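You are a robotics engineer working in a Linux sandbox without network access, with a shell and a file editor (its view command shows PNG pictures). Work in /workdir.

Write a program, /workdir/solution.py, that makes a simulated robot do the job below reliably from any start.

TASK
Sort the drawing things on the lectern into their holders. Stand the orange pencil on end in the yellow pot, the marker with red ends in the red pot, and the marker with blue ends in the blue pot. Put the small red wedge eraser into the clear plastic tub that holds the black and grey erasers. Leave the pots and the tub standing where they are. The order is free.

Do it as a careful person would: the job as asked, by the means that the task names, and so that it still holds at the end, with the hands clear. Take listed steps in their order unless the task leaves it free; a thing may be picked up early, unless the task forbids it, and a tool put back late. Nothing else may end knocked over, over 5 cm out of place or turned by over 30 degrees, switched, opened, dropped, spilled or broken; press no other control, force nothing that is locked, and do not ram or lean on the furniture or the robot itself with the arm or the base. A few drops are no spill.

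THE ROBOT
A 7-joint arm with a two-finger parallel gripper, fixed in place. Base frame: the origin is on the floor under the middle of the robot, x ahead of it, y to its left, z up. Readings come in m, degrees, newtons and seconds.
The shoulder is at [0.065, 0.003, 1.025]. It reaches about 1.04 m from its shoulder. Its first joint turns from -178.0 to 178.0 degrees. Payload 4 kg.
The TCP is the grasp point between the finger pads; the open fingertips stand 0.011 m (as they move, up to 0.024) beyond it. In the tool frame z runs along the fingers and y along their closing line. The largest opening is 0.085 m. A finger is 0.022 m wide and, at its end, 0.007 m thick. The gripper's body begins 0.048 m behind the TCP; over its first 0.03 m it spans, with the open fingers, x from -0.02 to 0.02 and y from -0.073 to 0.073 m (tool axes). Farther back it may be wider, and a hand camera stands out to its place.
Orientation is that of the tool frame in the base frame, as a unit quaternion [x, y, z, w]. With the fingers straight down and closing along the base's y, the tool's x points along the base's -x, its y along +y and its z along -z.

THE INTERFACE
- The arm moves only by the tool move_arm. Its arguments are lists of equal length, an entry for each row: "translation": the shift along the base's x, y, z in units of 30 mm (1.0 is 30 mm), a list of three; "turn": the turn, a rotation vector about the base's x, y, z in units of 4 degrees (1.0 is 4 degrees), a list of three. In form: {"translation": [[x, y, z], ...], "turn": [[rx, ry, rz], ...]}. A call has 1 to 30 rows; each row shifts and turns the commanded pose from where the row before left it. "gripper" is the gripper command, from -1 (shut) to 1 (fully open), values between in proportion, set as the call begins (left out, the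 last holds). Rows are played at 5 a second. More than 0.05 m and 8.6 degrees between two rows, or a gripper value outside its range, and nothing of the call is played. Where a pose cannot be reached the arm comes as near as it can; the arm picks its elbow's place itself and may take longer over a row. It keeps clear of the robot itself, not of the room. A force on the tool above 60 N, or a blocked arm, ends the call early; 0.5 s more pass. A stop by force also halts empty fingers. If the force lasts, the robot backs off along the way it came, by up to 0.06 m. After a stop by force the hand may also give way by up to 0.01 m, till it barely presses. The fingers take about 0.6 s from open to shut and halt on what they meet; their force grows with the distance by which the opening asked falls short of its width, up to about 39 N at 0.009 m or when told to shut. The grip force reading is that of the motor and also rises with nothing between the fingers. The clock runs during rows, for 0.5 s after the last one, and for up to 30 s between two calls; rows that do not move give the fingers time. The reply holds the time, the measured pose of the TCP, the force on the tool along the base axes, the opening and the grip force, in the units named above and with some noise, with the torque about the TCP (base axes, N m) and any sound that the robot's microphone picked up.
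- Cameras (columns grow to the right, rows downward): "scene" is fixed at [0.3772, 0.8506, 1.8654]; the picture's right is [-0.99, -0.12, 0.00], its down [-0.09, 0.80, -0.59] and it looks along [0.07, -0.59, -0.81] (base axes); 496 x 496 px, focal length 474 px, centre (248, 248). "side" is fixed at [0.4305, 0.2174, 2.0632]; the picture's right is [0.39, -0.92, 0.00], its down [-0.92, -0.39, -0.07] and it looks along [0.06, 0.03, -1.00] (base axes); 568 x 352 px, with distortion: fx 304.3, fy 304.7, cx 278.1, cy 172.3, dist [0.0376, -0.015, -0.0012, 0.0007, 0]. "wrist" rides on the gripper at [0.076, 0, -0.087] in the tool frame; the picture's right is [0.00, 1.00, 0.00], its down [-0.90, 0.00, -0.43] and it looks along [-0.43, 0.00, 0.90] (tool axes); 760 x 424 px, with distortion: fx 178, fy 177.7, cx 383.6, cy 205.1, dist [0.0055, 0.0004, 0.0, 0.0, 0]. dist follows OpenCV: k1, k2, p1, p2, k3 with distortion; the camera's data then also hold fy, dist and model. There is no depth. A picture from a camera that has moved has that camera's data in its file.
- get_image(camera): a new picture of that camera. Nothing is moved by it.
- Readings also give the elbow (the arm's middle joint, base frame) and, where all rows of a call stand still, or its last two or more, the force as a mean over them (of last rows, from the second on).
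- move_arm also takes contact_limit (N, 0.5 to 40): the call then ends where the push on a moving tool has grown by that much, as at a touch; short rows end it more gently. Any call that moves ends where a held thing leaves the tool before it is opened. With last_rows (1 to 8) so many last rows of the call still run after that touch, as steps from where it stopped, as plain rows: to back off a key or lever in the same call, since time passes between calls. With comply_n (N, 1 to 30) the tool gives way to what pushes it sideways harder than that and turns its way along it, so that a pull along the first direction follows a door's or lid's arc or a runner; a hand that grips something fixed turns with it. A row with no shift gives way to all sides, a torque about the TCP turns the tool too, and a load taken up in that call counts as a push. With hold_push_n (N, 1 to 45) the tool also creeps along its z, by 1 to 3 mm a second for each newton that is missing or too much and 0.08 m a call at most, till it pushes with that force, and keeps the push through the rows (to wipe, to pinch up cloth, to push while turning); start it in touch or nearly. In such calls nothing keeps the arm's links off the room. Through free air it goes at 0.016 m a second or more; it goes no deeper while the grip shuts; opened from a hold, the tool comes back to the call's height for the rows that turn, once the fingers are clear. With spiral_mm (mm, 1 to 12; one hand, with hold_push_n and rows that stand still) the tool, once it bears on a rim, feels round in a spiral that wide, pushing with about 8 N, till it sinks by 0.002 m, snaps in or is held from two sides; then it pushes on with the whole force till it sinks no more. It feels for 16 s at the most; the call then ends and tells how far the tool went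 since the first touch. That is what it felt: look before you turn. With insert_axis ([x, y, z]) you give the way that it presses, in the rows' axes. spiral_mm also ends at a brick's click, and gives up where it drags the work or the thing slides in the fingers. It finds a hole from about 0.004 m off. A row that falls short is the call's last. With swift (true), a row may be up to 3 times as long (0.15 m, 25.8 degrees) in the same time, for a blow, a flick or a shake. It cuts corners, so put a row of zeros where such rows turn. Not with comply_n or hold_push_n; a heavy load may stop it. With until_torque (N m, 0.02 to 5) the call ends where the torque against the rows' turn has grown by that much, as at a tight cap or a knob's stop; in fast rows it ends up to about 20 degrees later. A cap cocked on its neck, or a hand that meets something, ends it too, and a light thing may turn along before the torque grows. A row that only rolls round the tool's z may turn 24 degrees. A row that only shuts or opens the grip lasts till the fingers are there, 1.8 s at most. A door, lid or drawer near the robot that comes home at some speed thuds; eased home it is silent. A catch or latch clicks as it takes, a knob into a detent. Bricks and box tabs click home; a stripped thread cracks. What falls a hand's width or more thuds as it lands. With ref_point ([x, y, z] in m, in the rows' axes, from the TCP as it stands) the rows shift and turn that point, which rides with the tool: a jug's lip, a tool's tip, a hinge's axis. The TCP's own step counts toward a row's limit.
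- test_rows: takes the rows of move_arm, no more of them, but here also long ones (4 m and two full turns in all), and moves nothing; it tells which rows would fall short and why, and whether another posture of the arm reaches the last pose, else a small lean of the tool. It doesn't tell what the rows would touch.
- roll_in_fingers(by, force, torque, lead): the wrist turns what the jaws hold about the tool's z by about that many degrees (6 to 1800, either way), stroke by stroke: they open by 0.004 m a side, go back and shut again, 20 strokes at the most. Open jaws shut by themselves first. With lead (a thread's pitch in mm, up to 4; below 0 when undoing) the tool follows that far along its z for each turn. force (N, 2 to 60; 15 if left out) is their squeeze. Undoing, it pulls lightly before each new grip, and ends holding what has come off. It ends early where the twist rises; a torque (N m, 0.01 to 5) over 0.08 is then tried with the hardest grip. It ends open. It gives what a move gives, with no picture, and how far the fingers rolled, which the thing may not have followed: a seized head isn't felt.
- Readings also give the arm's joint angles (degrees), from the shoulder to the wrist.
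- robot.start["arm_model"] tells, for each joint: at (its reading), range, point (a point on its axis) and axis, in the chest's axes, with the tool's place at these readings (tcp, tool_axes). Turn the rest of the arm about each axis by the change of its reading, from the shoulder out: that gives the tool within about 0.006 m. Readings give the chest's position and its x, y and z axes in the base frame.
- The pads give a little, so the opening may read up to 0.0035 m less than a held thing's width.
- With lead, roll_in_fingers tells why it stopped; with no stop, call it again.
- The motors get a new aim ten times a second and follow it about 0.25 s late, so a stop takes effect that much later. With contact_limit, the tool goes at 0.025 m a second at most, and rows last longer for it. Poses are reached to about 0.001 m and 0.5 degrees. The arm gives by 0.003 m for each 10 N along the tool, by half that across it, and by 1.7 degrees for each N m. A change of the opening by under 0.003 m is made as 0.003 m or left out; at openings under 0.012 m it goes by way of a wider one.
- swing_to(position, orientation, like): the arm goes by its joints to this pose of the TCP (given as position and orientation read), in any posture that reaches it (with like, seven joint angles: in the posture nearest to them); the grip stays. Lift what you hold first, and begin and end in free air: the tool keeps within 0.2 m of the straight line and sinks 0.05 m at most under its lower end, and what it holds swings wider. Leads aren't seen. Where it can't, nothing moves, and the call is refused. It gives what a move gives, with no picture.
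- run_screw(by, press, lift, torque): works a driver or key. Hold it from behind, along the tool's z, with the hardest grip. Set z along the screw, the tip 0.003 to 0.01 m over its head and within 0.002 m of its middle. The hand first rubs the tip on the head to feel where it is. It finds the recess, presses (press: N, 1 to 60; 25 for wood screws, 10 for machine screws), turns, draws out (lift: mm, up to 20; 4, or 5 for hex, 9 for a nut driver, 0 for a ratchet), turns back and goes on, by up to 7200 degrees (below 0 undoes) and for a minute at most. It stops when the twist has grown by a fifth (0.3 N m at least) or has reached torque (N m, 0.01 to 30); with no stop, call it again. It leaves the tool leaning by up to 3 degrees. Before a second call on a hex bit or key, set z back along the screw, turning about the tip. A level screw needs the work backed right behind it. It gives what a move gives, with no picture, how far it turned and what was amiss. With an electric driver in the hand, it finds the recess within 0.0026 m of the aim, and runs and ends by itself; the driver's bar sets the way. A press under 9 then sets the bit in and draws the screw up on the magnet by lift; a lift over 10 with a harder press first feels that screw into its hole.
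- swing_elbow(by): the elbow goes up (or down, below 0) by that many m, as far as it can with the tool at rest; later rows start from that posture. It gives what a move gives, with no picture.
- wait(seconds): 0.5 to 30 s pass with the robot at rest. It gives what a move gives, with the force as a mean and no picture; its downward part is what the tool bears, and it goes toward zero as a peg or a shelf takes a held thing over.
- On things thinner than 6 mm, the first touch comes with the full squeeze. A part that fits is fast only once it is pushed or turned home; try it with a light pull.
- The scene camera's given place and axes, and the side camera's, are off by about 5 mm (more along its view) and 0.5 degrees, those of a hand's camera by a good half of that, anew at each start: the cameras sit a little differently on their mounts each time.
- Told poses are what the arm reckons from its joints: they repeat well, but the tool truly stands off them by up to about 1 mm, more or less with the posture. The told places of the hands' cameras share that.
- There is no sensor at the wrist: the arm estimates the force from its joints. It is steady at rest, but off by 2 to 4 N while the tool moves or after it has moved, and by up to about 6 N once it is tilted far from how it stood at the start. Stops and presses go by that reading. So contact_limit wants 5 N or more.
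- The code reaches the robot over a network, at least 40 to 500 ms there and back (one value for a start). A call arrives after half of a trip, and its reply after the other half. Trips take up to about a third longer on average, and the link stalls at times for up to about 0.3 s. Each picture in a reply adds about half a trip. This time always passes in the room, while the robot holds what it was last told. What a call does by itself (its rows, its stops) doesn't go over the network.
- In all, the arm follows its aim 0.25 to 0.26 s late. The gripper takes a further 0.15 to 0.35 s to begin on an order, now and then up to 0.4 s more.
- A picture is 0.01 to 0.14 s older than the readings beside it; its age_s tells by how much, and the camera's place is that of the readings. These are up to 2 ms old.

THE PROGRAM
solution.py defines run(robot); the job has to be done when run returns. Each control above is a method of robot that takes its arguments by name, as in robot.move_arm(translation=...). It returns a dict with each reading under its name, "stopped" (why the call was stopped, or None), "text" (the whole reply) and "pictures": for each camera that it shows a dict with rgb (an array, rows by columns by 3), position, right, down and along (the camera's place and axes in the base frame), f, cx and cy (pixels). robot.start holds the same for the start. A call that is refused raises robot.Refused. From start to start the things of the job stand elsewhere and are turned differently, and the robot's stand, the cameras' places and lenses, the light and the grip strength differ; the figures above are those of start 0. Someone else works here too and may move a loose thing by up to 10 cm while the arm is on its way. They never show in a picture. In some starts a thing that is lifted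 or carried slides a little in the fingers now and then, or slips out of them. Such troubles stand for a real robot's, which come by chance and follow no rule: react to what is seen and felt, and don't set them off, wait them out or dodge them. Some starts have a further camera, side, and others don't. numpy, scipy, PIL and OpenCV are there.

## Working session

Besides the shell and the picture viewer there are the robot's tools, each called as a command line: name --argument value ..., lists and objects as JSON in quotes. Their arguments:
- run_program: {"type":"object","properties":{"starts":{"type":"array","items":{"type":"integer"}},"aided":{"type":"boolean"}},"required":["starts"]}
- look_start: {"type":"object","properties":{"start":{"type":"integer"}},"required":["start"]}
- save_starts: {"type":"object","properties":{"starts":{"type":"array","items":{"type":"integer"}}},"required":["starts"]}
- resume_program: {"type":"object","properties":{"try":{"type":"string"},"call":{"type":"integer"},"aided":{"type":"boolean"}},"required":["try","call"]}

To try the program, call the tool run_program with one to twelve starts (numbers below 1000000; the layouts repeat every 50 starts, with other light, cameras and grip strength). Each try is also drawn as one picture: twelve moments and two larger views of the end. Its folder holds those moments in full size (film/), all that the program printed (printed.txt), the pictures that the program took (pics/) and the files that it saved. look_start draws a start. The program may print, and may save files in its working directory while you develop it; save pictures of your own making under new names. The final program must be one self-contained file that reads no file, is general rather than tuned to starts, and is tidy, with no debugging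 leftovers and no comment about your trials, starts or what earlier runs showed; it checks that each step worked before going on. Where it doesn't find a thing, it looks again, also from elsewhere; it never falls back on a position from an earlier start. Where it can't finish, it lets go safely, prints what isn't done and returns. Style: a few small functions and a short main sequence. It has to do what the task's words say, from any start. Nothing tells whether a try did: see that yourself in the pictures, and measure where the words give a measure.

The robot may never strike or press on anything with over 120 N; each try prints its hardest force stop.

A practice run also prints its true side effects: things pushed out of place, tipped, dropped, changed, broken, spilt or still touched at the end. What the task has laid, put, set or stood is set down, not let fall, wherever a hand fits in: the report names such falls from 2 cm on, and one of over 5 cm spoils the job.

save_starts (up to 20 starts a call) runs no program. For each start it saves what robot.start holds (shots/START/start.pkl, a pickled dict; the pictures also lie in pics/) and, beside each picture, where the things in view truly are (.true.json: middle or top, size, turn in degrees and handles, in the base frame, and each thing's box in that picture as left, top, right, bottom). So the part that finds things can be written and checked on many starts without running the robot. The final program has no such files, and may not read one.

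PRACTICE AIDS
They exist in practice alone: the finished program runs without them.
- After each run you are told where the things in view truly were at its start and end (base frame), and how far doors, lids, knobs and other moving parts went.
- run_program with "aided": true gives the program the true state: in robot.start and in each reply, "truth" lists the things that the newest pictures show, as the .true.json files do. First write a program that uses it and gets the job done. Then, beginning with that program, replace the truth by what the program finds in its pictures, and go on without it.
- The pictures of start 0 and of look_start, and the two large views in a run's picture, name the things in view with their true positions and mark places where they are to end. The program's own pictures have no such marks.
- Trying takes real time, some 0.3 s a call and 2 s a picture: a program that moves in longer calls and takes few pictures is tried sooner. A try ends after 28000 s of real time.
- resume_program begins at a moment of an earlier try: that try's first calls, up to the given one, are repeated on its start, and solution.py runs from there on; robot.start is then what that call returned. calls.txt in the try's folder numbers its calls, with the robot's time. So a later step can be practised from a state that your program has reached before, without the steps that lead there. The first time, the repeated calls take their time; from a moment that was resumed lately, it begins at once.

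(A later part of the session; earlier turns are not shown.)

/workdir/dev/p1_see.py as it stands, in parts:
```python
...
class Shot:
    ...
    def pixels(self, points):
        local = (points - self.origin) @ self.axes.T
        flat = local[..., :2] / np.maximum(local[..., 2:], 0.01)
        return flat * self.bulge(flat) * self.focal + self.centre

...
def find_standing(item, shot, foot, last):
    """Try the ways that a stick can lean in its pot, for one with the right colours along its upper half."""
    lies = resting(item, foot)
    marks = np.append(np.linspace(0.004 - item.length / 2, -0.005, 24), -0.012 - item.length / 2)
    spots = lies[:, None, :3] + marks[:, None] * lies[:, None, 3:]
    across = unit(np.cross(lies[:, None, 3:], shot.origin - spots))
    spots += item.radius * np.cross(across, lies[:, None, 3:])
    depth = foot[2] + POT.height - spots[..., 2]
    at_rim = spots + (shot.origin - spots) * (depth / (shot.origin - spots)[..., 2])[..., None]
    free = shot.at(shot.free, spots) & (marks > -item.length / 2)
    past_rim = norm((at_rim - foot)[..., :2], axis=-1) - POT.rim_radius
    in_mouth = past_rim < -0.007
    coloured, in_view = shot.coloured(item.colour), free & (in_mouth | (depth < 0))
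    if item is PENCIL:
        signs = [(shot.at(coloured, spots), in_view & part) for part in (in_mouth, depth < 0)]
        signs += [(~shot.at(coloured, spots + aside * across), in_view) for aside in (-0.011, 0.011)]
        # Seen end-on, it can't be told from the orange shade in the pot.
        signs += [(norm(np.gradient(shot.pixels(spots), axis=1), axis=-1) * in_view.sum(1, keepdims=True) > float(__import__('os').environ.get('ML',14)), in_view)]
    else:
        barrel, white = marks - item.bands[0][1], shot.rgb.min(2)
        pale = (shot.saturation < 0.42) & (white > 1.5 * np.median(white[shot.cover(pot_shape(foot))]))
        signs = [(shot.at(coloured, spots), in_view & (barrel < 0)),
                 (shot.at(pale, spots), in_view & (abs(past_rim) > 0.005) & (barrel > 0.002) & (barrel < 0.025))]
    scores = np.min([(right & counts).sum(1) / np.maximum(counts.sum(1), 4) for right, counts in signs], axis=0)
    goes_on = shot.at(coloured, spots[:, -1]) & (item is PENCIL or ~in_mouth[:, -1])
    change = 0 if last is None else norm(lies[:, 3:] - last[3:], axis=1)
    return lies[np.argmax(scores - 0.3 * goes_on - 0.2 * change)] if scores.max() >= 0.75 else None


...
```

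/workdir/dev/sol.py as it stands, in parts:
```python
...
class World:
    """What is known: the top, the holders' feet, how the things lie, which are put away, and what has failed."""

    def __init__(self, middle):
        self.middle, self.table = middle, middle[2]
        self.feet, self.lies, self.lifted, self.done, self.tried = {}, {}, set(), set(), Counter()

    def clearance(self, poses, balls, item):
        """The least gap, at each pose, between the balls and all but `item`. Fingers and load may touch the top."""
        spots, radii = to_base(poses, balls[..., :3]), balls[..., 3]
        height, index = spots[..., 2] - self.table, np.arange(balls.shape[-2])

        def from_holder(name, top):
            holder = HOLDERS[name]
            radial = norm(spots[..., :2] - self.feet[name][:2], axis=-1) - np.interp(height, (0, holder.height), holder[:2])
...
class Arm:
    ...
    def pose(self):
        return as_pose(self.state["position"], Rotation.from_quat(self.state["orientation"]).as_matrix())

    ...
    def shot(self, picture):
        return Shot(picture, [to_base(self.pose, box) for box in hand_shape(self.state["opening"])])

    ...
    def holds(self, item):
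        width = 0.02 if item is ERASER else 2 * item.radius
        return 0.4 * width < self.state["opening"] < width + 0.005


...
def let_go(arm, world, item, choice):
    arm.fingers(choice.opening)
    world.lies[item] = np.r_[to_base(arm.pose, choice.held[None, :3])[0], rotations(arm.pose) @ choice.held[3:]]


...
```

```bash
cd /workdir; cat dev/p3_act.py; cat dev/p4_debug.py dev/p5_faults.py dev/mk.sh dev/mkf.sh
```

```text
# ---------------------------------------------------------------- the arm

class Setback(Exception):
    """A step didn't work."""


class Arm:
    def __init__(self, robot):
        self.robot, self.state, self.model = robot, robot.start, ArmModel(robot.start)

    @property
    def pose(self):
        return as_pose(self.state["position"], Rotation.from_quat(self.state["orientation"]).as_matrix())

    @property
    def joints(self):
        return np.radians(self.state["joint angles"])

    def shot(self, picture):
        return Shot(picture, [to_base(self.pose, box) for box in hand_shape(self.state["opening"])])

    def look(self):
        return self.shot(self.robot.get_image(camera="wrist")["pictures"]["wrist"])

    def rows(self, path):
        path = np.vstack([self.pose, path])
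        tools = rotations(path)
        turns = Rotation.from_matrix(tools[1:] @ np.swapaxes(tools[:-1], 1, 2)).as_rotvec(degrees=True)
        return {"translation": (np.diff(path[:, :3], axis=0) / 0.03).tolist(), "turn": (turns / 4).tolist()}

    def can_follow(self, way):
        path = between(way.poses, [3, 16, 3] + [2] * (len(way.poses) - 4))
        return not self.robot.test_rows(**self.rows(path)).get("would fall short")

    def move(self, poses, step=0.03, **options):
        """Go through the poses. Returns why the arm stopped early, or None."""
        poses = np.vstack([unwound([poses[0], self.pose])[1], poses])
        legs = np.diff(poses, axis=0)
        counts = np.maximum(norm(legs[:, :3], axis=1) / step, (norm(legs[:, 3:5], axis=1) + abs(legs[:, 5])) / 0.12)
        path = between(poses, np.int32(counts) + 1)
        for first in range(0, len(path), 30):
            self.state = self.robot.move_arm(**self.rows(path[first:first + 30]), **options)
            if self.state["stopped"]:
                return self.state["stopped"]
        return "a pose was out of reach" if norm(self.pose[:3] - path[-1, :3]) > 0.01 else None

    def go(self, poses, step=0.03, **options):
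        why = self.move(poses, step, **options)
        if why:
            raise Setback(why)

    def feel_down(self, pose, beyond):
        """Go slowly to the pose and on downwards, till something bears. Returns how far above the pose that was."""
        near = shifted(pose, 0.012 * unit(self.pose[:3] - pose[:3]))
        if not self.move([near], 0.005, contact_limit=8):
            self.move([pose, shifted(pose, -beyond * UP)], 0.002, contact_limit=6)
        return self.pose[2] - pose[2]

    def swing(self, pose, joints):
        orientation = Rotation.from_matrix(rotations(pose)).as_quat()
        self.state = self.robot.swing_to(position=pose[:3].tolist(), orientation=orientation.tolist(), like=np.degrees(joints).tolist())

    def fingers(self, opening):
        self.state = self.robot.move_arm(translation=[[0, 0, 0]], turn=[[0, 0, 0]], gripper=opening / 0.042 - 1)

    def holds(self, item):
        width = 0.02 if item is ERASER else 2 * item.radius
        return 0.4 * width < self.state["opening"] < width + 0.005


# ---------------------------------------------------------------- keeping track

def worth_taking(shot, new, old):
    """Whether a sighting is to replace what is known.

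    A far and flat view only tells of a clear shift, and a jump counts only if the old place is in view too.
    """
    if new is None:
        return False
    sight = shot.origin - new[:3]
    blur = sight @ sight / max(sight[2], 1e-3)
    shift = 0.1 if old is None else norm(new[:3] - old[:3])
    return (blur < 0.8 or (blur < 2 and shift > 0.03)) and (shift < 0.13 or shot.at(shot.free, old[:3]))


def same_way_round(item, lie, old):
    """Of the lies that look the same, the one nearest to the old one."""
    turns = (0, 120, 240) if item is ERASER else (0, 180) if abs(lie[5]) < 0.15 else (0,)
    return lie if old is None else max((np.r_[lie[:3], turned(lie[3:], UP, t)] for t in turns), key=lambda x: x[3:] @ old[3:])


def find_holders(shot, world):
    feet = {colour: find_pot(shot, colour, world.table) for colour in POTS}
    feet["tub"] = find_tub(shot, world.table, world.feet.get("tub"))
    feet = {name: foot for name, foot in feet.items() if worth_taking(shot, foot, world.feet.get(name))}
    world.feet.update(feet)
    shot.bare = shot.free & ~shot.cover([pot_shape(world.feet[c])[0] for c in POTS if c in world.feet], 2)
    return set(feet)


def find_put_away(shot, world, item):
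    foot = world.feet[item.holder]
    if item is ERASER:
        return find_eraser(shot, shot.bare & shot.cover([circle(foot, TUB.foot_radius + 0.005)]), world.table + TUB.floor)
    return find_standing(item, shot, foot, world.lies.get(item))


def find_loose(shot, world, item):
    if item is ERASER:
        caps = [body(RED_MARKER, world.lies[RED_MARKER])] if RED_MARKER in world.lies else []
        return find_eraser(shot, shot.bare & ~shot.cover(caps, 3), world.table)
    if item is PENCIL:
        return find_pencil(shot, world.table, world.feet["tub"]) if "tub" in world.feet else None
    return find_marker(item, shot, shot.bare, world.table)


def update(shot, world, items):
    """Bring the holders and these things up to date from a picture. Returns what was seen well."""
    seen = find_holders(shot, world)
    for item in sorted(items, key=lambda item: item is ERASER):
        last = world.lies.get(item)
        lie = find_put_away(shot, world, item) if item in world.lifted and item.holder in seen else None
        if lie is not None:
            world.done.add(item)
        elif item not in world.done:
            lie = find_loose(shot, world, item)
        if worth_taking(shot, lie, last):
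            world.lies[item] = same_way_round(item, lie, last)
            seen.add(item)
    return seen


def observe(arm, world, items=ITEMS):
    return update(arm.look(), world, items)


def set_out(arm, found):
    """Follow the first of these ways that the arm can manage, up to its first stop. Returns its choice."""
    way = next(filter(arm.can_follow, islice(found, 8)), None)
    if way is None:
        raise Setback("there is no clear way")
    arm.go(way.poses[1:4])
    return way.choice


def go_to_lookout(arm, world, spot, item=None, held=None):
    pose, posture = lookout(arm.model, world, spot)
    choice = Choice(0, [pose], arm.state["opening"], held, None)
    try:
        set_out(arm, ways(arm.model, world, arm.pose, arm.joints, [choice], item, carrying=item is not None))
    except Setback:
        arm.move([arm.model.drawn_in(shifted(arm.pose, max(pose[2] - arm.pose[2], 0) * UP))], contact_limit=10)
    if abs(arm.joints - posture).max() > 0.5 or norm(arm.pose[:3] - pose[:3]) > 0.02:
        arm.swing(pose, posture)


def spots_round(model, world):
    """Spots near and far, to both sides of the top's middle, that together cover the arm's reach."""
    x, y, _ = world.middle - model.shoulder
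    fan = ((0.25, 0.6), (-0.25, 0.6), (0.3, 0.8), (0, 0.4), (-0.3, 0.8), (0.7, 0.75), (-0.6, 0.5), (0.6, 0.45))
    return [model.shoulder + far * heading(np.arctan2(y, x) + turn) for turn, far in fan]


def search(arm, world, wanted, item=None, held=None):
    """Look where things last were, then all round, till the wanted ones have been seen. Returns those that haven't."""
    known = {key: place[:3] for key, place in {**world.feet, **world.lies}.items() if key in wanted}
    spots = [(None, np.mean(list(known.values()), axis=0))] if len(known) > 1 else []
    for key, spot in spots + list(known.items()) + [(None, spot) for spot in spots_round(arm.model, world)]:
        if wanted and (key is None or key in wanted):
            with suppress(arm.robot.Refused):
                go_to_lookout(arm, world, spot, item, held)
            wanted = wanted - observe(arm, world, [] if item else ITEMS)
    return wanted


def survey(arm):
    """Find the top from the pots: roughly in the first pictures, then exactly from two lookouts."""
    shots = [arm.shot(p) if name == "wrist" else Shot(p) for name, p in arm.robot.start["pictures"].items()]
    feet = [foot for shot in shots for foot in gauge_pots(shot).values()]
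    world, shots = World(np.median(feet, axis=0) if feet else arm.pose[:3] - 0.28 * UP), []
    arm.fingers(0.03)
    for spot in spots_round(arm.model, world):
        with suppress(arm.robot.Refused):
            arm.swing(*lookout(arm.model, world, spot))
        shots.append(arm.look())
        middle = find_table(shots)
        if middle is not None:
            world = World(middle)
            seen = set().union(*(update(shot, world, ITEMS) for shot in shots))
            search(arm, world, {*HOLDERS, *ITEMS} - seen)
            return world
    return None


# ---------------------------------------------------------------- the job

def still_good(arm, world, item, planned, choice, balls):
    """Whether a choice that was corrected after a look is near the planned one, clear and in reach."""
    rest = between(unwound([arm.pose, *choice.stops[1:]]), [3, 4])
    return (norm((choice.stops[2] - planned.stops[2])[:3]) < 0.03 and norm((choice.stops[2] - planned.stops[2])[3:5]) < 0.3
            and world.clearance(rest, balls, item).min() > 0 and arm.model.spare_reach(rest[-1]) > 0.002)


def hover_over(arm, world, item):
    """Bring the open hand just above a thing, looking again on the way. Returns the choice of grip."""
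    for _ in range(4):
        choice = set_out(arm, pick_ways(arm.model, world, arm.pose, arm.joints, item))
        arm.fingers(choice.opening)
        for hovering in (False, True):
            if item not in observe(arm, world) or item in world.done:
                world.tried[item, choice.style] += 1
                raise Setback("it isn't seen from close by")
            planned, choice = choice, grip(arm.model, world, item, choice.style)
            if not still_good(arm, world, item, planned, choice, hand_balls(choice.opening)):
                break
            arm.go([choice.stops[1]])
            if hovering:
                return choice
    raise Setback("it keeps moving")


def take(arm, world, item):
    """Grip a thing and lift it. A grip on the top begins with a touch, which also tells the top's height."""
    choice = hover_over(arm, world, item)
    _, hover, pose = choice.stops
    on_top = to_base(pose, fingertips(choice.opening))[:, 2].min() < world.table + 0.003
    short = arm.feel_down(pose, 0.012 if on_top else 0)
    if short < (0.009 if on_top else 0.004):
        arm.move([shifted(arm.pose, 0.002 * on_top * UP)])
        arm.fingers(0)
    if arm.holds(item):
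        world.table += short + 0.0015 if on_top and short > -0.011 else 0
        arm.move([hover], 0.01)
    if not arm.holds(item):
        world.tried[item, choice.style] += 1
        arm.fingers(choice.opening)
        arm.move([hover], 0.01)
        raise Setback("the grip didn't hold")
    del world.lies[item]
    world.lifted.add(item)
    return choice


def carry(arm, world, item, held):
    """Bring the held thing above its holder, after a look at both. Returns the choice of setting it down."""
    for _ in range(4):
        planned = set_out(arm, set_ways(arm.model, world, arm.pose, arm.joints, item, held))
        if not arm.holds(item):
            raise Setback("it slipped out")
        shot = arm.look()
        seen = update(shot, world, [])
        held = held if item is ERASER else find_held(item, shot, arm.pose, held)
        if item.holder not in seen and search(arm, world, {item.holder}, item, held):
            raise Setback("its holder isn't seen")
        choice = setting(arm.model, world, item, held, planned.style)
        if still_good(arm, world, item, planned, choice, loaded(choice, item)):
            arm.go([choice.stops[1]])
            return choice
    raise Setback("its holder keeps moving")


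def let_go(arm, world, item, choice):
    arm.fingers(choice.opening)
    world.lies[item] = np.r_[to_base(arm.pose, choice.held[None, :3])[0], rotations(arm.pose) @ choice.held[3:]]


def set_down(arm, world, item, choice):
    """Lower the held thing till its holder's floor bears it, let go, draw back and look at it."""
    look, above, down = choice.stops
    inside = arm.feel_down(down, 0.035) < (0.016 if item is ERASER else 0.03)
    arm.move([shifted(arm.pose, 0.001 * UP)])
    if inside and item is ERASER:
        inside = "tub" not in observe(arm, world, []) or norm((arm.pose[:3] - world.feet["tub"])[:2]) < 0.04
    elif inside:
        inside = stands_there(arm.look(), item.holder, world.feet[item.holder], [to_base(arm.pose, body(item, choice.held))])
    if not inside:
        world.tried[item, choice.style] += 1
        arm.go([above], 0.015)
        raise Setback("it didn't get to its holder's floor")
    let_go(arm, world, item, choice)
    world.done.add(item)
    arm.go([above, look], 0.015)
    if item not in observe(arm, world, [item]):
        world.done -= search(arm, world, {item})


def put_back(arm, world, item, choice):
    """Lay a thing that is still held down where it was taken."""
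    _, hover, pose = choice.stops
    set_out(arm, ways(arm.model, world, arm.pose, arm.joints, [choice._replace(stops=[hover])], item, carrying=True))
    arm.feel_down(pose, 0.005)
    let_go(arm, world, item, choice)
    arm.go([hover], 0.01)


def put_away(arm, world, item):
    if search(arm, world, {item, item.holder}):
        raise Setback("it or its holder isn't found")
    if item in world.done:
        return
    choice = take(arm, world, item)
    for _ in range(3):
        try:
            return set_down(arm, world, item, carry(arm, world, item, choice.held))
        except (Setback, arm.robot.Refused) as why:
            print(f"{item.name}: {why}")
            if not arm.holds(item):
                return
    put_back(arm, world, item, choice)


def run(robot):
    arm = Arm(robot)
    world = survey(arm)
    if world is None:
        print("Nothing is done: the pots weren't found.")
        return
    for _ in range(2):
        for item, _ in product(ITEMS, range(3)):
            try:
                if item not in world.done:
                    put_away(arm, world, item)
            except (Setback, robot.Refused) as why:
                print(f"{item.name}: {why}")
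        unseen = search(arm, world, set(ITEMS))
        world.done -= unseen
        if world.done == set(ITEMS):
            print("All four things are in their holders.")
            return
    print("Not done:", ", ".join(item.name for item in ITEMS if item not in world.done))


# ---- debugging
import pickle as _pk, time as _tm
np.set_printoptions(precision=4, suppress=True, linewidth=200)
_LOG=[]; _T={}
import builtins as _b
def print(*a):
    _b.print(*a,file=open('log.txt','a'))
    if not str(a[0]).startswith((' ','==')): _b.print(*a)
def _truth(r):
    if r.get('truth'): _T['t']=r['truth']
def _err(name,x,dz=0):
    c=[np.array(t['centre'])-x[:3]-[0,0,dz] for t in _T.get('t',[]) if t['name']==name]
    return np.round(min(c,key=norm)*1000).astype(int) if c else np.round(x[:3],3)
_NAME={'pencil':'drawing pencil','eraser':'wedge eraser','red marker':'sketch marker','blue marker':'sketch marker'}
def _look(self):
    r=self.robot.get_image(camera='wrist'); _truth(r); p=r['pictures']['wrist']
    _LOG.append(dict(picture={k:v for k,v in p.items() if k!='rgb'},pose=self.pose,opening=self.state['opening'],truth=r.get('truth')))
    _pk.dump(_LOG,open('log.pkl','wb'))
    return self.shot(p)
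Arm.look=_look
_observe=update
def update(shots,world,items):
    seen=_observe(shots,world,items)
    _LOG[-1].update(feet=dict(world.feet),lies={k.name:v for k,v in world.lies.items()},table=world.table,items=[i.name for i in items]); _pk.dump(_LOG,open('log.pkl','wb'))
    print(f'  pic{len(_LOG)-1} z{world.table:.4f}',*[f'{n[:3]}{_err("plastic tub" if n=="tub" else "brush pot",world.feet[n],.034 if n=="tub" else .05)}' for n in HOLDERS if n in seen],
          *[f'{i.name[:3].upper()}{"*" if i in world.done else ""}{_err(_NAME[i.name],world.lies[i])}' for i in ITEMS if i in seen])
    return seen
_find_held=find_held
def find_held(item,shot,pose,held):
    h=_find_held(item,shot,pose,held); _LOG[-1].update(held=held,item=item.name)
    print('  held',held,'->',h if h is not held else 'SAME','err',_err(_NAME[item.name],to_base(pose,h[None,:3])[0]))
    return h
def _wrap(name):
    f=getattr(Arm,name)
    def g(self,*a,**k):
        r=f(self,*a,**k); s=self.state
        if name=='move' and not r and 'contact_limit' not in k: return r
        if name=='can_follow':
            print('  way',r,f'{a[0].cost:.2f}',a[0].choice.style) if a[0].choice.style or not r else None
        else: print(' ',name,r[:40] if isinstance(r,str) else r and round(r,4),f't{s["t"]:.0f}',s['position'],s['ft_force'],s['opening'],s['joint angles'])
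        return r
    setattr(Arm,name,g)
for _n in('move','feel_down','swing','fingers','can_follow'): _wrap(_n)
_put_away=put_away
def put_away(arm,world,item):
    print('==',item.name); return _put_away(arm,world,item)
_stands=stands_there
def stands_there(shot,colour,foot,hidden):
    e=shot.cover(pot_shape(foot))&shot.free&~shot.cover(hidden,4); print(f'  pic{len(_LOG)-1} stands',e.sum(),shot.coloured(colour)[e].mean()); return _stands(shot,colour,foot,hidden)

# ---- injected faults (practice only)
_F={}
_run=run
def run(robot):
    _F['rng']=np.random.default_rng(int(abs(sum(robot.start['joint angles']))*10)+SEED); _F['seen']=set(); _run(robot)
def _once(kind,item):
    if (kind,item) in _F['seen'] or kind not in FAULTS: return False
    _F['seen'].add((kind,item)); return _F['rng'].random()<FAULTS[kind]
def _shift(lo,hi): return _F['rng'].uniform(lo,hi)*heading(np.float64(_F['rng'].uniform(0,6.28)))
def _displace(world,item,d):
    lie=world.lies[item]
    if item is PENCIL: world.feet['tub']=world.feet['tub']+d
    world.lies[item]=np.r_[lie[:3]+d,turned(lie[3:],UP,0 if item is PENCIL else _F['rng'].uniform(-30,30))]
_hover=hover_over
def hover_over(arm,world,item):
    if _once('early',item): d=_shift(.06,.1);print(' FAULT early',d);_displace(world,item,d)
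    c=_hover(arm,world,item)
    if item is not PENCIL and _once('late',item):
        d=_shift(.012,.03);print(' FAULT late',d);_displace(world,item,d);c=grip(arm.model,world,item,c.style);arm.go([c.stops[1]])
    return c
_carry=carry
def carry(arm,world,item,held):
    if _once('holder',item): d=_shift(.06,.1);print(' FAULT holder',d);world.feet[item.holder]=world.feet[item.holder]+d
    if item is not ERASER and _once('swivel',item):
        a=_F['rng'].choice([-1,1])*_F['rng'].uniform(.15,.3);print(' FAULT swivel',a);R=Rotation.from_rotvec([0,a,0]);held=np.r_[PAD+R.apply(held[:3]-PAD+_F['rng'].uniform(-.01,.01)*held[3:]),R.apply(held[3:])]
    if _once('drop',item):
        way=next(set_ways(arm.model,world,arm.pose,arm.joints,item,held));k=_F['rng'].integers(0,8)
        arm.go(np.vstack([way.poses[:1],between(way.poses[:3],[2,12])[:k]]));print(' FAULT drop',k,arm.pose);arm.fingers(.035);arm.fingers(0)
    c=_carry(arm,world,item,held)
    if _once('holder late',item):
        d=_shift(.04,.1);print(' FAULT holder late',d);world.feet[item.holder]=world.feet[item.holder]+d;c=setting(arm.model,world,item,c.held,c.style);arm.go([c.stops[1]])
    return c
cd /workdir; cat dev/p0_head.py dev/p1_see.py dev/p2_plan.py dev/p3_act.py > dev/sol.py
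if [ "$1" = clean ]; then cp dev/sol.py solution.py; else cat dev/sol.py dev/p4_debug.py > solution.py; fi
python -c "import solution"
cd /workdir; sh dev/mk.sh; echo "SEED=${2:-0}; FAULTS=$1" >> solution.py; cat dev/p5_faults.py >> solution.py; python -c "import solution"
```

```bash
cd /workdir; python - <<'E'
import re
def sub(path, a, b):
    s=open(path).read(); assert s.count(a)==1,(path,a,s.count(a)); open(path,'w').write(s.replace(a,b))
sub('dev/p1_see.py', """        signs += [(norm(np.gradient(shot.pixels(spots), axis=1), axis=-1) * in_view.sum(1, keepdims=True) > float(__import__('os').environ.get('ML',14)), in_view)]
""", """        spacing = norm(np.gradient(shot.pixels(spots), axis=1), axis=-1)
        signs += [(spacing * in_view.sum(1, keepdims=True) > 14, in_view)]
""")
sub('dev/p2_plan.py', '''    """What is known: the top, the holders' feet, how the things lie, which are put away, and what has failed."""

    def __init__(self, middle):
        self.middle, self.table = middle, middle[2]
        self.feet, self.lies, self.lifted, self.done, self.tried = {}, {}, set(), set(), Counter()
''', '''    """What is known of the top, the holders' feet and how the things lie.

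    `brought` are the things that left the hand at their holder, `done` those that stand or lie in it.
    `tried` counts the styles that have failed.
    """

    def __init__(self, middle):
        self.middle, self.table = middle, middle[2]
        self.feet, self.lies, self.brought, self.done, self.tried = {}, {}, set(), set(), Counter()
''')
sub('dev/p3_act.py', "if item in world.lifted and", "if item in world.brought and")
sub('dev/p3_act.py', "    world.lifted.add(item)\n", "    world.brought.discard(item)\n")
sub('dev/p3_act.py', """    let_go(arm, world, item, choice)
    world.done.add(item)
""", """    let_go(arm, world, item, choice)
    world.brought.add(item)
    world.done.add(item)
""")
sub('dev/p3_act.py', """            if not arm.holds(item):
                return
    put_back""", """            if not arm.holds(item):
                if norm((arm.pose[:3] - world.feet[item.holder])[:2]) < 0.1:
                    world.brought.add(item)
                return
    put_back""")
E
grep -n "lifted" dev/*.py | grep -v "^dev/sol.py\|p2_old"; sh dev/mkf.sh "{'drop':.75}" 3; grep -c environ solution.py
```

```text
0
```

run_program --starts '[154,164,171,208]' --aided true

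```text
start 154: the program ran to its end; ended at 545 s after 351 calls; force stops 0; side effects: pencil on the floor; picture: runs/014_start154/film.png
truly, at the start (base frame, m): drawing pencil middle [0.66, 0.031, 0.987], turned 90.0 degrees; brush pot middle [0.422, 0.05, 0.995], turned -126.0 degrees; sketch marker middle [0.348, 0.229, 0.952], turned 49.0 degrees; brush pot middle [0.468, 0.201, 0.995], turned 164.0 degrees; sketch marker middle [0.413, 0.546, 0.952], turned 8.0 degrees; brush pot middle [0.563, 0.414, 0.995], turned -165.0 degrees; wedge eraser middle [0.446, 0.295, 0.95], turned -162.0 degrees; plastic tub middle [0.66, 0.045, 0.979], turned -90.0 degrees; wedge eraser middle [0.62, 0.032, 0.954], turned -72.0 degrees; wedge eraser middle [0.66, 0.003, 0.954], turned 0.0 degrees; wedge eraser middle [0.636, 0.079, 0.954], turned -144.0 degrees
truly, at the end (base frame, m): drawing pencil middle [0.808, -0.732, 0.004], turned -64.0 degrees; brush pot middle [0.422, 0.05, 0.995], turned -126.0 degrees; sketch marker middle [0.484, 0.187, 1.021], turned 133.0 degrees; brush pot middle [0.468, 0.201, 0.995], turned 164.0 degrees; sketch marker middle [0.565, 0.436, 1.02], turned -83.0 degrees; brush pot middle [0.563, 0.414, 0.995], turned -165.0 degrees; wedge eraser middle [0.662, 0.049, 0.954], turned -120.0 degrees; plastic tub middle [0.66, 0.045, 0.979], turned -90.0 degrees
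truly, parts that move: keyboard next key slides from 0 (shut) to 2 (open) mm: -0 at the start, -0 to -0 on the way, -0 at the end; keyboard back key slides from 0 (shut) to 2 (open) mm: -0 at the start, -0 to -0 on the way, -0 at the end; keyboard plot key slides from 0 (shut) to 2 (open) mm: -0 at the start, -0 to -0 on the way, -0 at the end; keyboard print key slides from 0 (shut) to 2 (open) mm: -0 at the start, -0 to -0 on the way, -0 at the end; monitor screen turns from -15 (shut) to 5 (open) degrees: 0.1 at the start, 0.1 to 0.1 on the way, 0.1 at the end; control panel camera button slides from 0 (shut) to 2 (open) mm: -0 at the start, -0 to -0 on the way, -0 at the end
pencil: it slipped out
pencil: it or its holder isn't found
pencil: it or its holder isn't found
eraser: it slipped out
blue marker: it slipped out
pencil: it or its holder isn't found
pencil: it or its holder isn't found
pencil: it or its holder isn't found
Not done: pencil

start 164: the program ran to its end; ended at 615 s after 344 calls; force stops 0; side effects: marker on the floor; picture: runs/014_start164/film.png
truly, at the start (base frame, m): drawing pencil middle [0.66, 0.031, 0.987], turned 90.0 degrees; brush pot middle [0.458, 0.144, 0.995], turned -158.0 degrees; sketch marker middle [0.387, 0.347, 0.952], turned 55.0 degrees; brush pot middle [0.5, 0.29, 0.995], turned -90.0 degrees; sketch marker middle [0.362, 0.68, 0.952], turned 140.0 degrees; brush pot middle [0.551, 0.522, 0.995], turned -86.0 degrees; wedge eraser middle [0.431, 0.247, 0.95], turned -33.0 degrees; plastic tub middle [0.66, 0.045, 0.979], turned -90.0 degrees; wedge eraser middle [0.636, 0.079, 0.954], turned -144.0 degrees; wedge eraser middle [0.62, 0.032, 0.954], turned -72.0 degrees; keyboard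 next key middle [0.688, 0.372, 0.964], slid to -0.0 (shut 0.0, open 0.002)
truly, at the end (base frame, m): drawing pencil middle [0.471, 0.132, 1.022], turned 119.0 degrees; brush pot middle [0.458, 0.144, 0.995], turned -158.0 degrees; sketch marker middle [0.51, 0.287, 1.021], turned -15.0 degrees; brush pot middle [0.5, 0.29, 0.995], turned -90.0 degrees; sketch marker middle [-0.3, 1.341, 0.007], turned 179.0 degrees; brush pot middle [0.551, 0.522, 0.995], turned -86.0 degrees; wedge eraser middle [0.661, 0.047, 0.954], turned -66.0 degrees; plastic tub middle [0.66, 0.045, 0.979], turned -90.0 degrees
truly, parts that move: keyboard next key slides from 0 (shut) to 2 (open) mm: -0 at the start, -0 to -0 on the way, -0 at the end; keyboard back key slides from 0 (shut) to 2 (open) mm: -0 at the start, -0 to -0 on the way, -0 at the end; keyboard plot key slides from 0 (shut) to 2 (open) mm: -0 at the start, -0 to -0 on the way, -0 at the end; keyboard print key slides from 0 (shut) to 2 (open) mm: -0 at the start, -0 to -0 on the way, -0 at the end; control panel camera button slides from 0 (shut) to 2 (open) mm: -0 at the start, -0 to -0 on the way, -0 at the end; control panel document button slides from 0 (shut) to 2 (open) mm: -0 at the start, -0 to -0 on the way, -0 at the end; monitor screen turns from -15 (shut) to 5 (open) degrees: 0.1 at the start, 0.1 to 0.1 on the way, 0.1 at the end
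pencil: it slipped out
red marker: it slipped out
blue marker: it slipped out
blue marker: it or its holder isn't found
blue marker: it or its holder isn't found
blue marker: it or its holder isn't found
blue marker: it or its holder isn't found
blue marker: it or its holder isn't found
Not done: blue marker

start 171: the program ran to its end; ended at 503 s after 339 calls; force stops 0; side effects: pencil on the floor; pencil was dropped, not set down; picture: runs/014_start171/film.png
truly, at the start (base frame, m): drawing pencil middle [0.66, 0.031, 0.987], turned 90.0 degrees; brush pot middle [0.45, 0.116, 0.995], turned 91.0 degrees; sketch marker middle [0.371, 0.285, 0.952], turned 65.0 degrees; brush pot middle [0.519, 0.248, 0.995], turned 171.0 degrees; sketch marker middle [0.345, 0.61, 0.952], turned 95.0 degrees; brush pot middle [0.535, 0.636, 0.995], turned -51.0 degrees; wedge eraser middle [0.484, 0.395, 0.95], turned 65.0 degrees; plastic tub middle [0.66, 0.045, 0.979], turned -90.0 degrees; wedge eraser middle [0.62, 0.032, 0.954], turned -72.0 degrees; wedge eraser middle [0.636, 0.079, 0.954], turned -144.0 degrees; wedge eraser middle [0.66, 0.003, 0.954], turned 0.0 degrees; wedge eraser middle [0.684, 0.079, 0.954], turned 144.0 degrees; wedge eraser middle [0.7, 0.032, 0.954], turned 72.0 degrees
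truly, at the end (base frame, m): 
truly, parts that move: keyboard next key slides from 0 (shut) to 2 (open) mm: -0 at the start, -0 to -0 on the way, -0 at the end; keyboard back key slides from 0 (shut) to 2 (open) mm: -0 at the start, -0 to -0 on the way, -0 at the end; keyboard plot key slides from 0 (shut) to 2 (open) mm: -0 at the start, -0 to -0 on the way, -0 at the end; keyboard print key slides from 0 (shut) to 2 (open) mm: -0 at the start, -0 to -0 on the way, -0 at the end
pencil: it slipped out
pencil: it or its holder isn't found
pencil: it or its holder isn't found
eraser: it slipped out
red marker: it slipped out
pencil: it or its holder isn't found
pencil: it or its holder isn't found
Not done: pencil

start 208: the program ran to its end; ended at 310 s after 195 calls; force stops 0; side effects: none; picture: runs/014_start208/film.png
truly, at the start (base frame, m): drawing pencil middle [0.66, 0.081, 0.987], turned 90.0 degrees; brush pot middle [0.444, 0.06, 0.995], turned -65.0 degrees; sketch marker middle [0.352, 0.3, 0.952], turned 40.0 degrees; brush pot middle [0.547, 0.396, 0.995], turned -54.0 degrees; sketch marker middle [0.458, 0.712, 0.952], turned -87.0 degrees; brush pot middle [0.565, 0.615, 0.995], turned -25.0 degrees; wedge eraser middle [0.496, 0.142, 0.95], turned 14.0 degrees; plastic tub middle [0.66, 0.095, 0.979], turned -90.0 degrees; wedge eraser middle [0.62, 0.082, 0.954], turned -72.0 degrees; wedge eraser middle [0.636, 0.129, 0.954], turned -144.0 degrees; wedge eraser middle [0.66, 0.053, 0.954], turned 0.0 degrees; wedge eraser middle [0.684, 0.129, 0.954], turned 144.0 degrees; wedge eraser middle [0.7, 0.082, 0.954], turned 72.0 degrees; power adapter middle [0.75, 0.24, 0.961], turned -80.0 degrees
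truly, at the end (base frame, m): drawing pencil middle [0.535, 0.042, 0.988], turned 27.0 degrees; brush pot middle [0.444, 0.06, 0.995], turned -65.0 degrees; sketch marker middle [0.544, 0.418, 1.021], turned -76.0 degrees; brush pot middle [0.547, 0.396, 0.995], turned -54.0 degrees; sketch marker middle [0.584, 0.627, 1.021], turned 29.0 degrees; brush pot middle [0.565, 0.615, 0.995], turned -25.0 degrees; wedge eraser middle [0.656, 0.094, 0.954], turned 45.0 degrees; plastic tub middle [0.66, 0.095, 0.979], turned -90.0 degrees; keyboard back key middle [0.688, 0.477, 0.964], slid to -0.0 (shut 0.0, open 0.002); keyboard next key middle [0.689, 0.422, 0.964], slid to -0.0 (shut 0.0, open 0.002); keyboard print key middle [0.713, 0.478, 0.964], slid to -0.0 (shut 0.0, open 0.002); keyboard plot key middle [0.713, 0.423, 0.964], slid to -0.0 (shut 0.0, open 0.002); keyboard middle [0.725, 0.618, 0.955], turned -89.0 degrees
truly, parts that move: keyboard next key slides from 0 (shut) to 2 (open) mm: -0 at the start, -0 to -0 on the way, -0 at the end; keyboard back key slides from 0 (shut) to 2 (open) mm: -0 at the start, -0 to -0 on the way, -0 at the end; keyboard plot key slides from 0 (shut) to 2 (open) mm: -0 at the start, -0 to -0 on the way, -0 at the end; keyboard print key slides from 0 (shut) to 2 (open) mm: -0 at the start, -0 to -0 on the way, -0 at the end; keyboard tray slides from 0 (shut) to 300 (open) mm: 0 at the start, 0 to 0 on the way, 0 at the end; control panel camera button slides from 0 (shut) to 2 (open) mm: -0 at the start, -0 to -0 on the way, -0 at the end; control panel document button slides from 0 (shut) to 2 (open) mm: -0 at the start, -0 to -0 on the way, -0 at the end; monitor screen turns from -15 (shut) to 5 (open) degrees: 0.1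 at the start, 0.1 to 0.1 on the way, 0.1 at the end
pencil: it slipped out
pencil: there is no clear way
pencil: there is no clear way
red marker: it slipped out
blue marker: it slipped out
pencil: there is no clear way
pencil: there is no clear way
pencil: there is no clear way
Not done: pencil
```

```bash
cd /workdir; for s in 154 164 171 208; do echo "#### $s"; grep -n -A6 "FAULT" runs/014_start$s/log.txt | cut -c1-210 | head -34; done
```

```text
#### 154
20: FAULT drop 7 [ 0.5228 -0.0004  1.1701 -0.1809 -0.1017 -1.3457]
21-  fingers None t53 [0.5229, -0.0003, 1.1704] [0.1, -0.3, -0.7] 0.0355 [0.7, 17.6, -10.0, 64.1, 14.2, 94.4, 94.5]
22-  fingers None t55 [0.5229, -0.0003, 1.1704] [0.0, -0.4, -0.7] 0.0 [0.6, 17.6, -10.0, 64.0, 14.2, 94.4, 94.5]
23-  way True 0.93 (315, (7, 7))
24-pencil: it slipped out
25-== pencil
26-  pic9 z0.9502 tub[ 6 -1 -5] yel[ 2 -2 -5] red[ 2 -1 -5] blu[ 3  1 -5] RED[ 1  1 -6]
--
60: FAULT drop 5 [ 0.4922  0.2362  1.0977  0.0023  0.0068 -1.8202]
61-  fingers None t171 [0.4922, 0.2364, 1.0979] [0.6, -1.6, -0.2] 0.0355 [33.9, 25.1, 9.7, 64.7, -4.4, 90.7, 50.5]
62-  fingers None t173 [0.4921, 0.2364, 1.0979] [0.6, -1.6, -0.3] 0.0 [33.9, 25.1, 9.7, 64.7, -4.4, 90.7, 50.5]
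63-  way True 0.40 (60, (0, 0))
64-eraser: it slipped out
65-== eraser
66-  pic30 z0.9444 tub[ 1 -2  1] red[ 5 -4  1] blu[ 4 -6  1] ERA[ 4 -4  0]
--
112: FAULT drop 5 [ 0.374   0.5048  1.1623  0.1953 -0.5138  2.8516]
113-  fingers None t284 [0.3745, 0.5047, 1.1626] [1.8, -0.9, 0.8] 0.0355 [81.8, 22.9, 20.0, 65.4, 14.6, 70.2, -83.6]
114-  fingers None t286 [0.3745, 0.5046, 1.1626] [1.8, -1.0, 0.9] 0.0 [81.8, 22.9, 20.0, 65.4, 14.6, 70.2, -83.6]
115-  way True 0.50 (90, (7, 7))
116-blue marker: it slipped out
117-== blue marker
118-  pic45 z0.9445 tub[1 0 0] red[3 4 0] blu[2 0 0] ERA*[0 6 0] RED*[ 2 -2  4] BLU[5 0 0]
#### 164
16: FAULT drop 0 [ 0.6599 -0.014   1.0619 -0.0085  0.0056 -1.568 ]
17-  fingers None t40 [0.6599, -0.0139, 1.0619] [0.5, -1.3, -0.6] 0.0355 [-3.6, 43.9, -7.3, 38.7, 5.6, 98.0, 89.2]
18-  fingers None t41 [0.6599, -0.014, 1.0619] [0.6, -1.2, -0.7] 0.0 [-3.6, 43.9, -7.3, 38.7, 5.6, 98.0, 89.2]
19-  way True 1.22 (300, (7, 7))
20-pencil: it slipped out
21-== pencil
22-  pic5 z0.9397 tub[ 5 -1  5] yel[ 1 -1  5] red[2 0 5] PEN[ 1 -3  6] ERA[4 2 5] RED[2 2 5]
--
68: FAULT drop 1 [ 0.3482  0.2902  1.0616  0.4331 -0.2981 -2.1745]
69-  fingers None t173 [0.3481, 0.29, 1.0616] [-1.7, 1.6, 0.4] 0.036 [24.1, -4.5, -13.4, 115.8, -15.2, 40.7, 26.8]
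70-  fingers None t175 [0.3481, 0.29, 1.0616] [-1.6, 1.6, 0.3] 0.0 [24.1, -4.5, -13.4, 115.8, -15.2, 40.7, 26.8]
71-  way True 0.85 (330, (7, 7))
72-red marker: it slipped out
73-== red marker
74-  pic20 z0.9442 tub[ 4 -5  1] yel[ 1 -2  1] red[2 0 1] blu[3 3 1] PEN*[-3 -5 -1] ERA*[ 6 -1  0] RED[0 2 0]
--
102: FAULT drop 2 [ 0.3684  0.5822  1.1938  0.5664  0.4119 -0.9463]
103-  fingers None t264 [0.3685, 0.5822, 1.1943] [-1.6, 2.1, -0.7] 0.036 [39.3, 48.9, -31.6, 20.2, -13.6, 98.7, 63.9]
104-  fingers None t265 [0.3685, 0.5822, 1.1943] [-1.5, 2.2, -0.6] 0.0 [39.3, 48.9, -31.6, 20.2, -13.6, 98.7, 63.9]
105-  way True 0.54 (75, (7, 7))
106-blue marker: it slipped out
107-== blue marker
108-  pic29 z0.9440 red[-1 -1  1] blu[1 1 1] RED*[ 6  2 -1]
#### 171
16: FAULT drop 5 [ 0.573   0.0128  1.1598 -0.1088 -0.0647 -1.4246]
17-  fingers None t37 [0.5739, 0.0123, 1.16] [0.3, 0.7, -2.1] 0.0357 [0.3, 27.1, -9.7, 50.8, 11.1, 99.4, 91.7]
18-  fingers None t38 [0.5739, 0.0123, 1.16] [0.3, 0.7, -2.1] 0.0 [0.3, 27.1, -9.7, 50.8, 11.1, 99.4, 91.7]
19-  way True 0.94 (300, (7, 7))
20-pencil: it slipped out
21-== pencil
22-  pic5 z0.9490 tub[ 6 -3 -4] yel[ 1 -4 -4] red[ 1 -3 -4] ERA[ 0 -2 -4] RED[ 1 -2 -4]
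--
53: FAULT drop 4 [ 0.5104  0.3401  1.0954  0.001  -0.0017 -2.0433]
54-  fingers None t144 [0.5105, 0.3401, 1.095] [0.7, 0.0, -2.4] 0.0353 [31.2, 37.8, -14.9, 44.7, 9.2, 98.3, 21.2]
55-  fingers None t145 [0.5105, 0.3401, 1.095] [0.7, 0.0, -2.3] 0.0 [31.2, 37.8, -14.9, 44.7, 9.2, 98.3, 21.2]
56-  way True 0.44 (45, (0, 0))
57-eraser: it slipped out
58-== eraser
59-  pic26 z0.9439 tub[ 1 -5  1] yel[ 2 -6  1] red[ 3 -7  1] ERA[-43  11   1]
--
86: FAULT drop 0 [ 0.3395  0.2211  1.0303  0.4773 -0.2248 -2.0139]
87-  fingers None t210 [0.3395, 0.2211, 1.0303] [0.3, -0.8, -1.4] 0.0357 [13.4, -6.8, -6.0, 124.2, -31.5, 44.9, 64.4]
88-  fingers None t212 [0.3395, 0.2211, 1.0303] [0.3, -0.8, -1.4] 0.0 [13.4, -6.8, -6.0, 124.2, -31.5, 44.9, 64.4]
89-  way True 0.84 (105, (7, 7))
90-red marker: it slipped out
91-== red marker
92-  pic35 z0.9444 tub[ 3 -4  1] yel[ 4 -2  1] red[ 2 -1  1] ERA*[23 28  0] RED[11  9  0]
#### 208
20: FAULT drop 6 [ 0.5582  0.0525  1.1636  0.2787 -0.0431 -2.706 ]
21-  fingers None t54 [0.5583, 0.0523, 1.1638] [1.6, 1.2, 0.2] 0.0351 [-1.7, 24.7, 4.4, 55.3, -18.1, 98.6, 27.7]
22-  fingers None t56 [0.5582, 0.0523, 1.1638] [1.5, 1.0, 0.2] 0.0 [-1.7, 24.7, 4.4, 55.3, -18.1, 98.6, 27.7]
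23-  way True 1.81 (75, (-7, -7))
24-pencil: it slipped out
25-== pencil
26-  pic9 z0.9465 tub[ 9  1 -2] yel[ 4 -1 -2] red[ 6  4 -2] PEN[ 6  1 38] ERA[ 5  3 -2] RED[ 4  4 -2]
--
59: FAULT drop 3 [ 0.3108  0.262   1.1027  0.3526 -0.3489 -2.6006]
60-  fingers None t133 [0.3113, 0.2624, 1.1026] [0.5, 1.0, 0.2] 0.0357 [30.0, -12.8, -12.3, 113.5, -5.1, 50.7, -9.6]
61-  fingers None t134 [0.3113, 0.2624, 1.1026] [0.4, 1.0, 0.1] 0.0 [30.0, -12.8, -12.3, 113.5, -5.1, 50.7, -9.6]
62-  way True 0.81 (105, (7, 7))
63-red marker: it slipped out
64-== red marker
65-  pic20 z0.9437 tub[6 0 1] red[3 3 1] blu[4 4 1] PEN[ 8 35 41] ERA*[3 4 1] BLU[3 7 1]
--
97: FAULT drop 7 [ 0.4488  0.6124  1.1719  0.5673 -0.2443  3.0198]
98-  fingers None t228 [0.4488, 0.6122, 1.1727] [1.3, -0.2, 1.3] 0.0357 [49.5, 35.2, -11.8, 45.3, 0.9, 64.9, -64.2]
99-  fingers None t229 [0.4487, 0.6122, 1.1728] [1.2, -0.3, 1.3] 0.0 [49.5, 35.2, -11.8, 45.3, 0.9, 64.9, -64.2]
100-  way True 0.92 (75, (7, 7))
101-blue marker: it slipped out
102-== blue marker
103-  pic33 z0.9426 red[1 3 2] blu[1 3 2] RED*[2 0 1] BLU[2 5 2]
```

View /workdir/runs/014_start208/film.png

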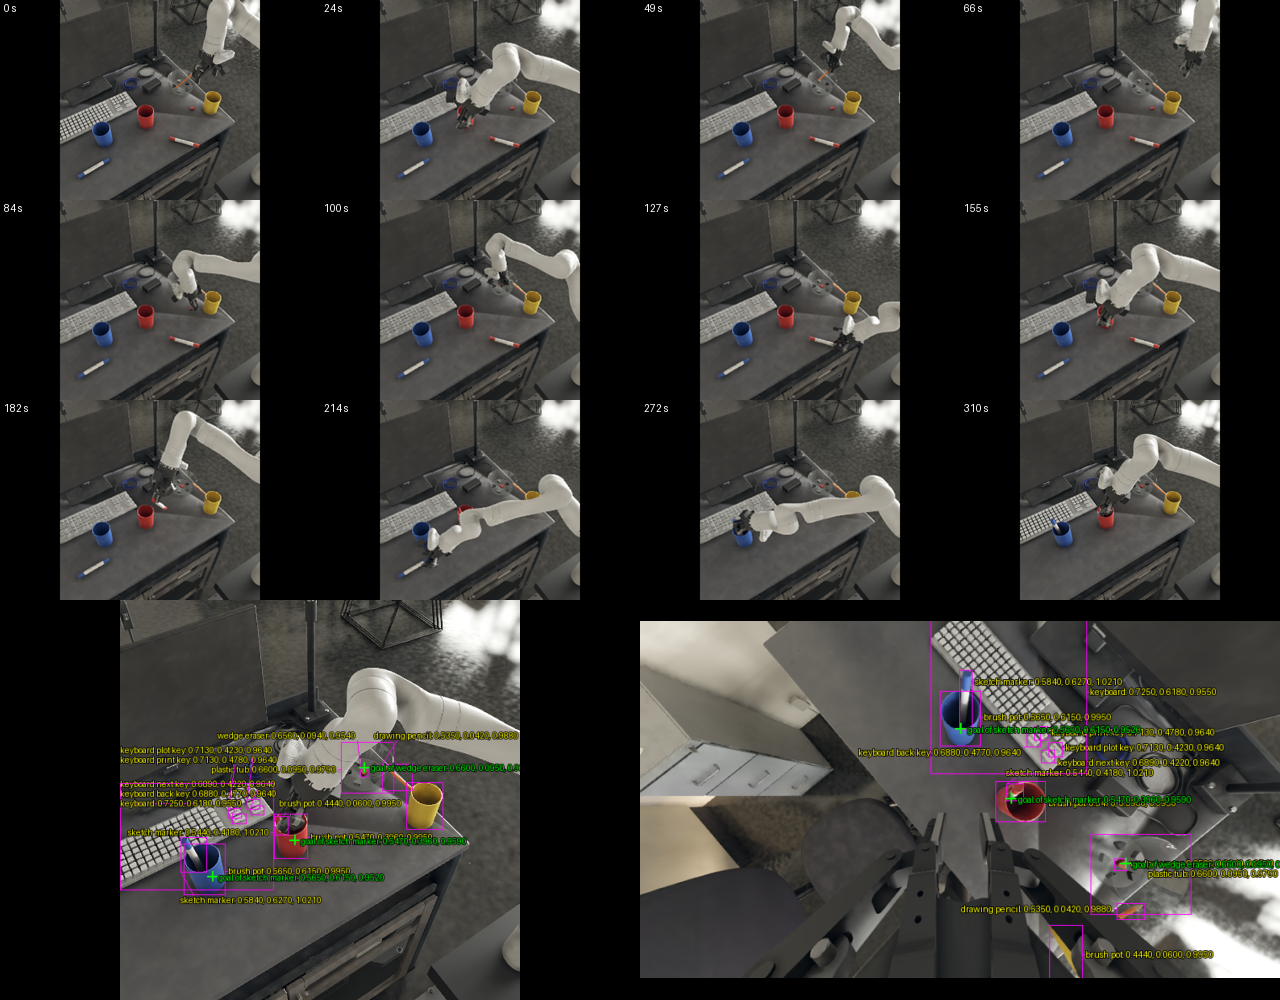

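```bash
cd /workdir; sh dev/mk.sh clean; awk 'length>120{print FILENAME":"FNR": "length": "$0}' dev/p0_head.py dev/p1_see.py dev/p2_plan.py dev/p3_act.py; python -m pyflakes solution.py 2>&1 | head; wc -l solution.py
```

```text
dev/p1_see.py:280: 121:         return np.r_[gaps @ [v, -u], np.where(sure, short, np.maximum(short, 0)) / 3, rests, (norm(lie[3:]) - 1) / 0.001]
dev/p1_see.py:289: 121:             result = least_squares(misfit, guess, args=(tips, sure, leaning), loss="soft_l1", x_scale="jac", max_nfev=50)
dev/p2_plan.py:66: 122:     legs = [np.linspace(poses[..., i, :], poses[..., i + 1, :], n + 1, axis=-2)[..., 1:, :] for i, n in enumerate(counts)]
dev/p2_plan.py:109: 127:             change = (effect @ np.linalg.solve(np.swapaxes(effect, 1, 2) @ effect + 1e-4 * np.eye(6), miss[..., None]))[..., 0]
dev/p2_plan.py:153: 124:             radial = norm(spots[..., :2] - self.feet[name][:2], axis=-1) - np.interp(height, (0, holder.height), holder[:2])
dev/p2_plan.py:170: 123:         at_rim = points + (eyes - points) * ((self.table + POT.height - points[:, 2]) / (eyes - points)[..., 2])[..., None]
dev/p2_plan.py:178: 124:     return np.vstack([hand_balls(choice.opening), np.c_[np.linspace(*ends(item, choice.held), 8), np.full(8, item.radius)]])
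dev/p2_plan.py:204: 122:         lowest = (to_base(paths[:, 2:19], balls[index, ..., :3])[..., 2] - balls[index, ..., 3]).min((1, 2)) - world.table
dev/p2_plan.py:210: 127:                  + 0.03 * abs(np.diff(trace, axis=1)).sum((1, 2)) + 0.5 * norm(np.diff(poses[..., :3], axis=1), axis=2).sum(1))
dev/p2_plan.py:281: 124:         above, down = (holding(spot + item.radius * UP, np.cos(lean) * towards + np.sin(lean) * UP, -UP, held[:3], held[3:])
dev/p2_plan.py:285: 127:         look, above, down = (holding(spot, -np.cos(lean) * UP - np.sin(lean) * towards, towards, ends(item, held)[1], held[3:])
dev/p2_plan.py:290: 127:         cost = 1.2 * max(0.12 - leans[0], 0) + 3 * max(norm(down[3:5]) - 1.1, 0) + 5 * shortfall(np.array(waiting), 0.16).sum()
dev/p3_act.py:63: 136:         self.state = self.robot.swing_to(position=pose[:3].tolist(), orientation=orientation.tolist(), like=np.degrees(joints).tolist())
dev/p3_act.py:91: 126:     return lie if old is None else max((np.r_[lie[:3], turned(lie[3:], UP, t)] for t in turns), key=lambda x: x[3:] @ old[3:])
dev/p3_act.py:106: 122:         return find_eraser(shot, shot.bare & shot.cover([circle(foot, TUB.foot_radius + 0.005)]), world.table + TUB.floor)
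dev/p3_act.py:202: 123:     return (norm((choice.stops[2] - planned.stops[2])[:3]) < 0.03 and norm((choice.stops[2] - planned.stops[2])[3:5]) < 0.3
dev/p3_act.py:277: 125:         inside = stands_there(arm.look(), item.holder, world.feet[item.holder], [to_base(arm.pose, body(item, choice.held))])
python3.13: No module named pyflakes
1067 solution.py
```

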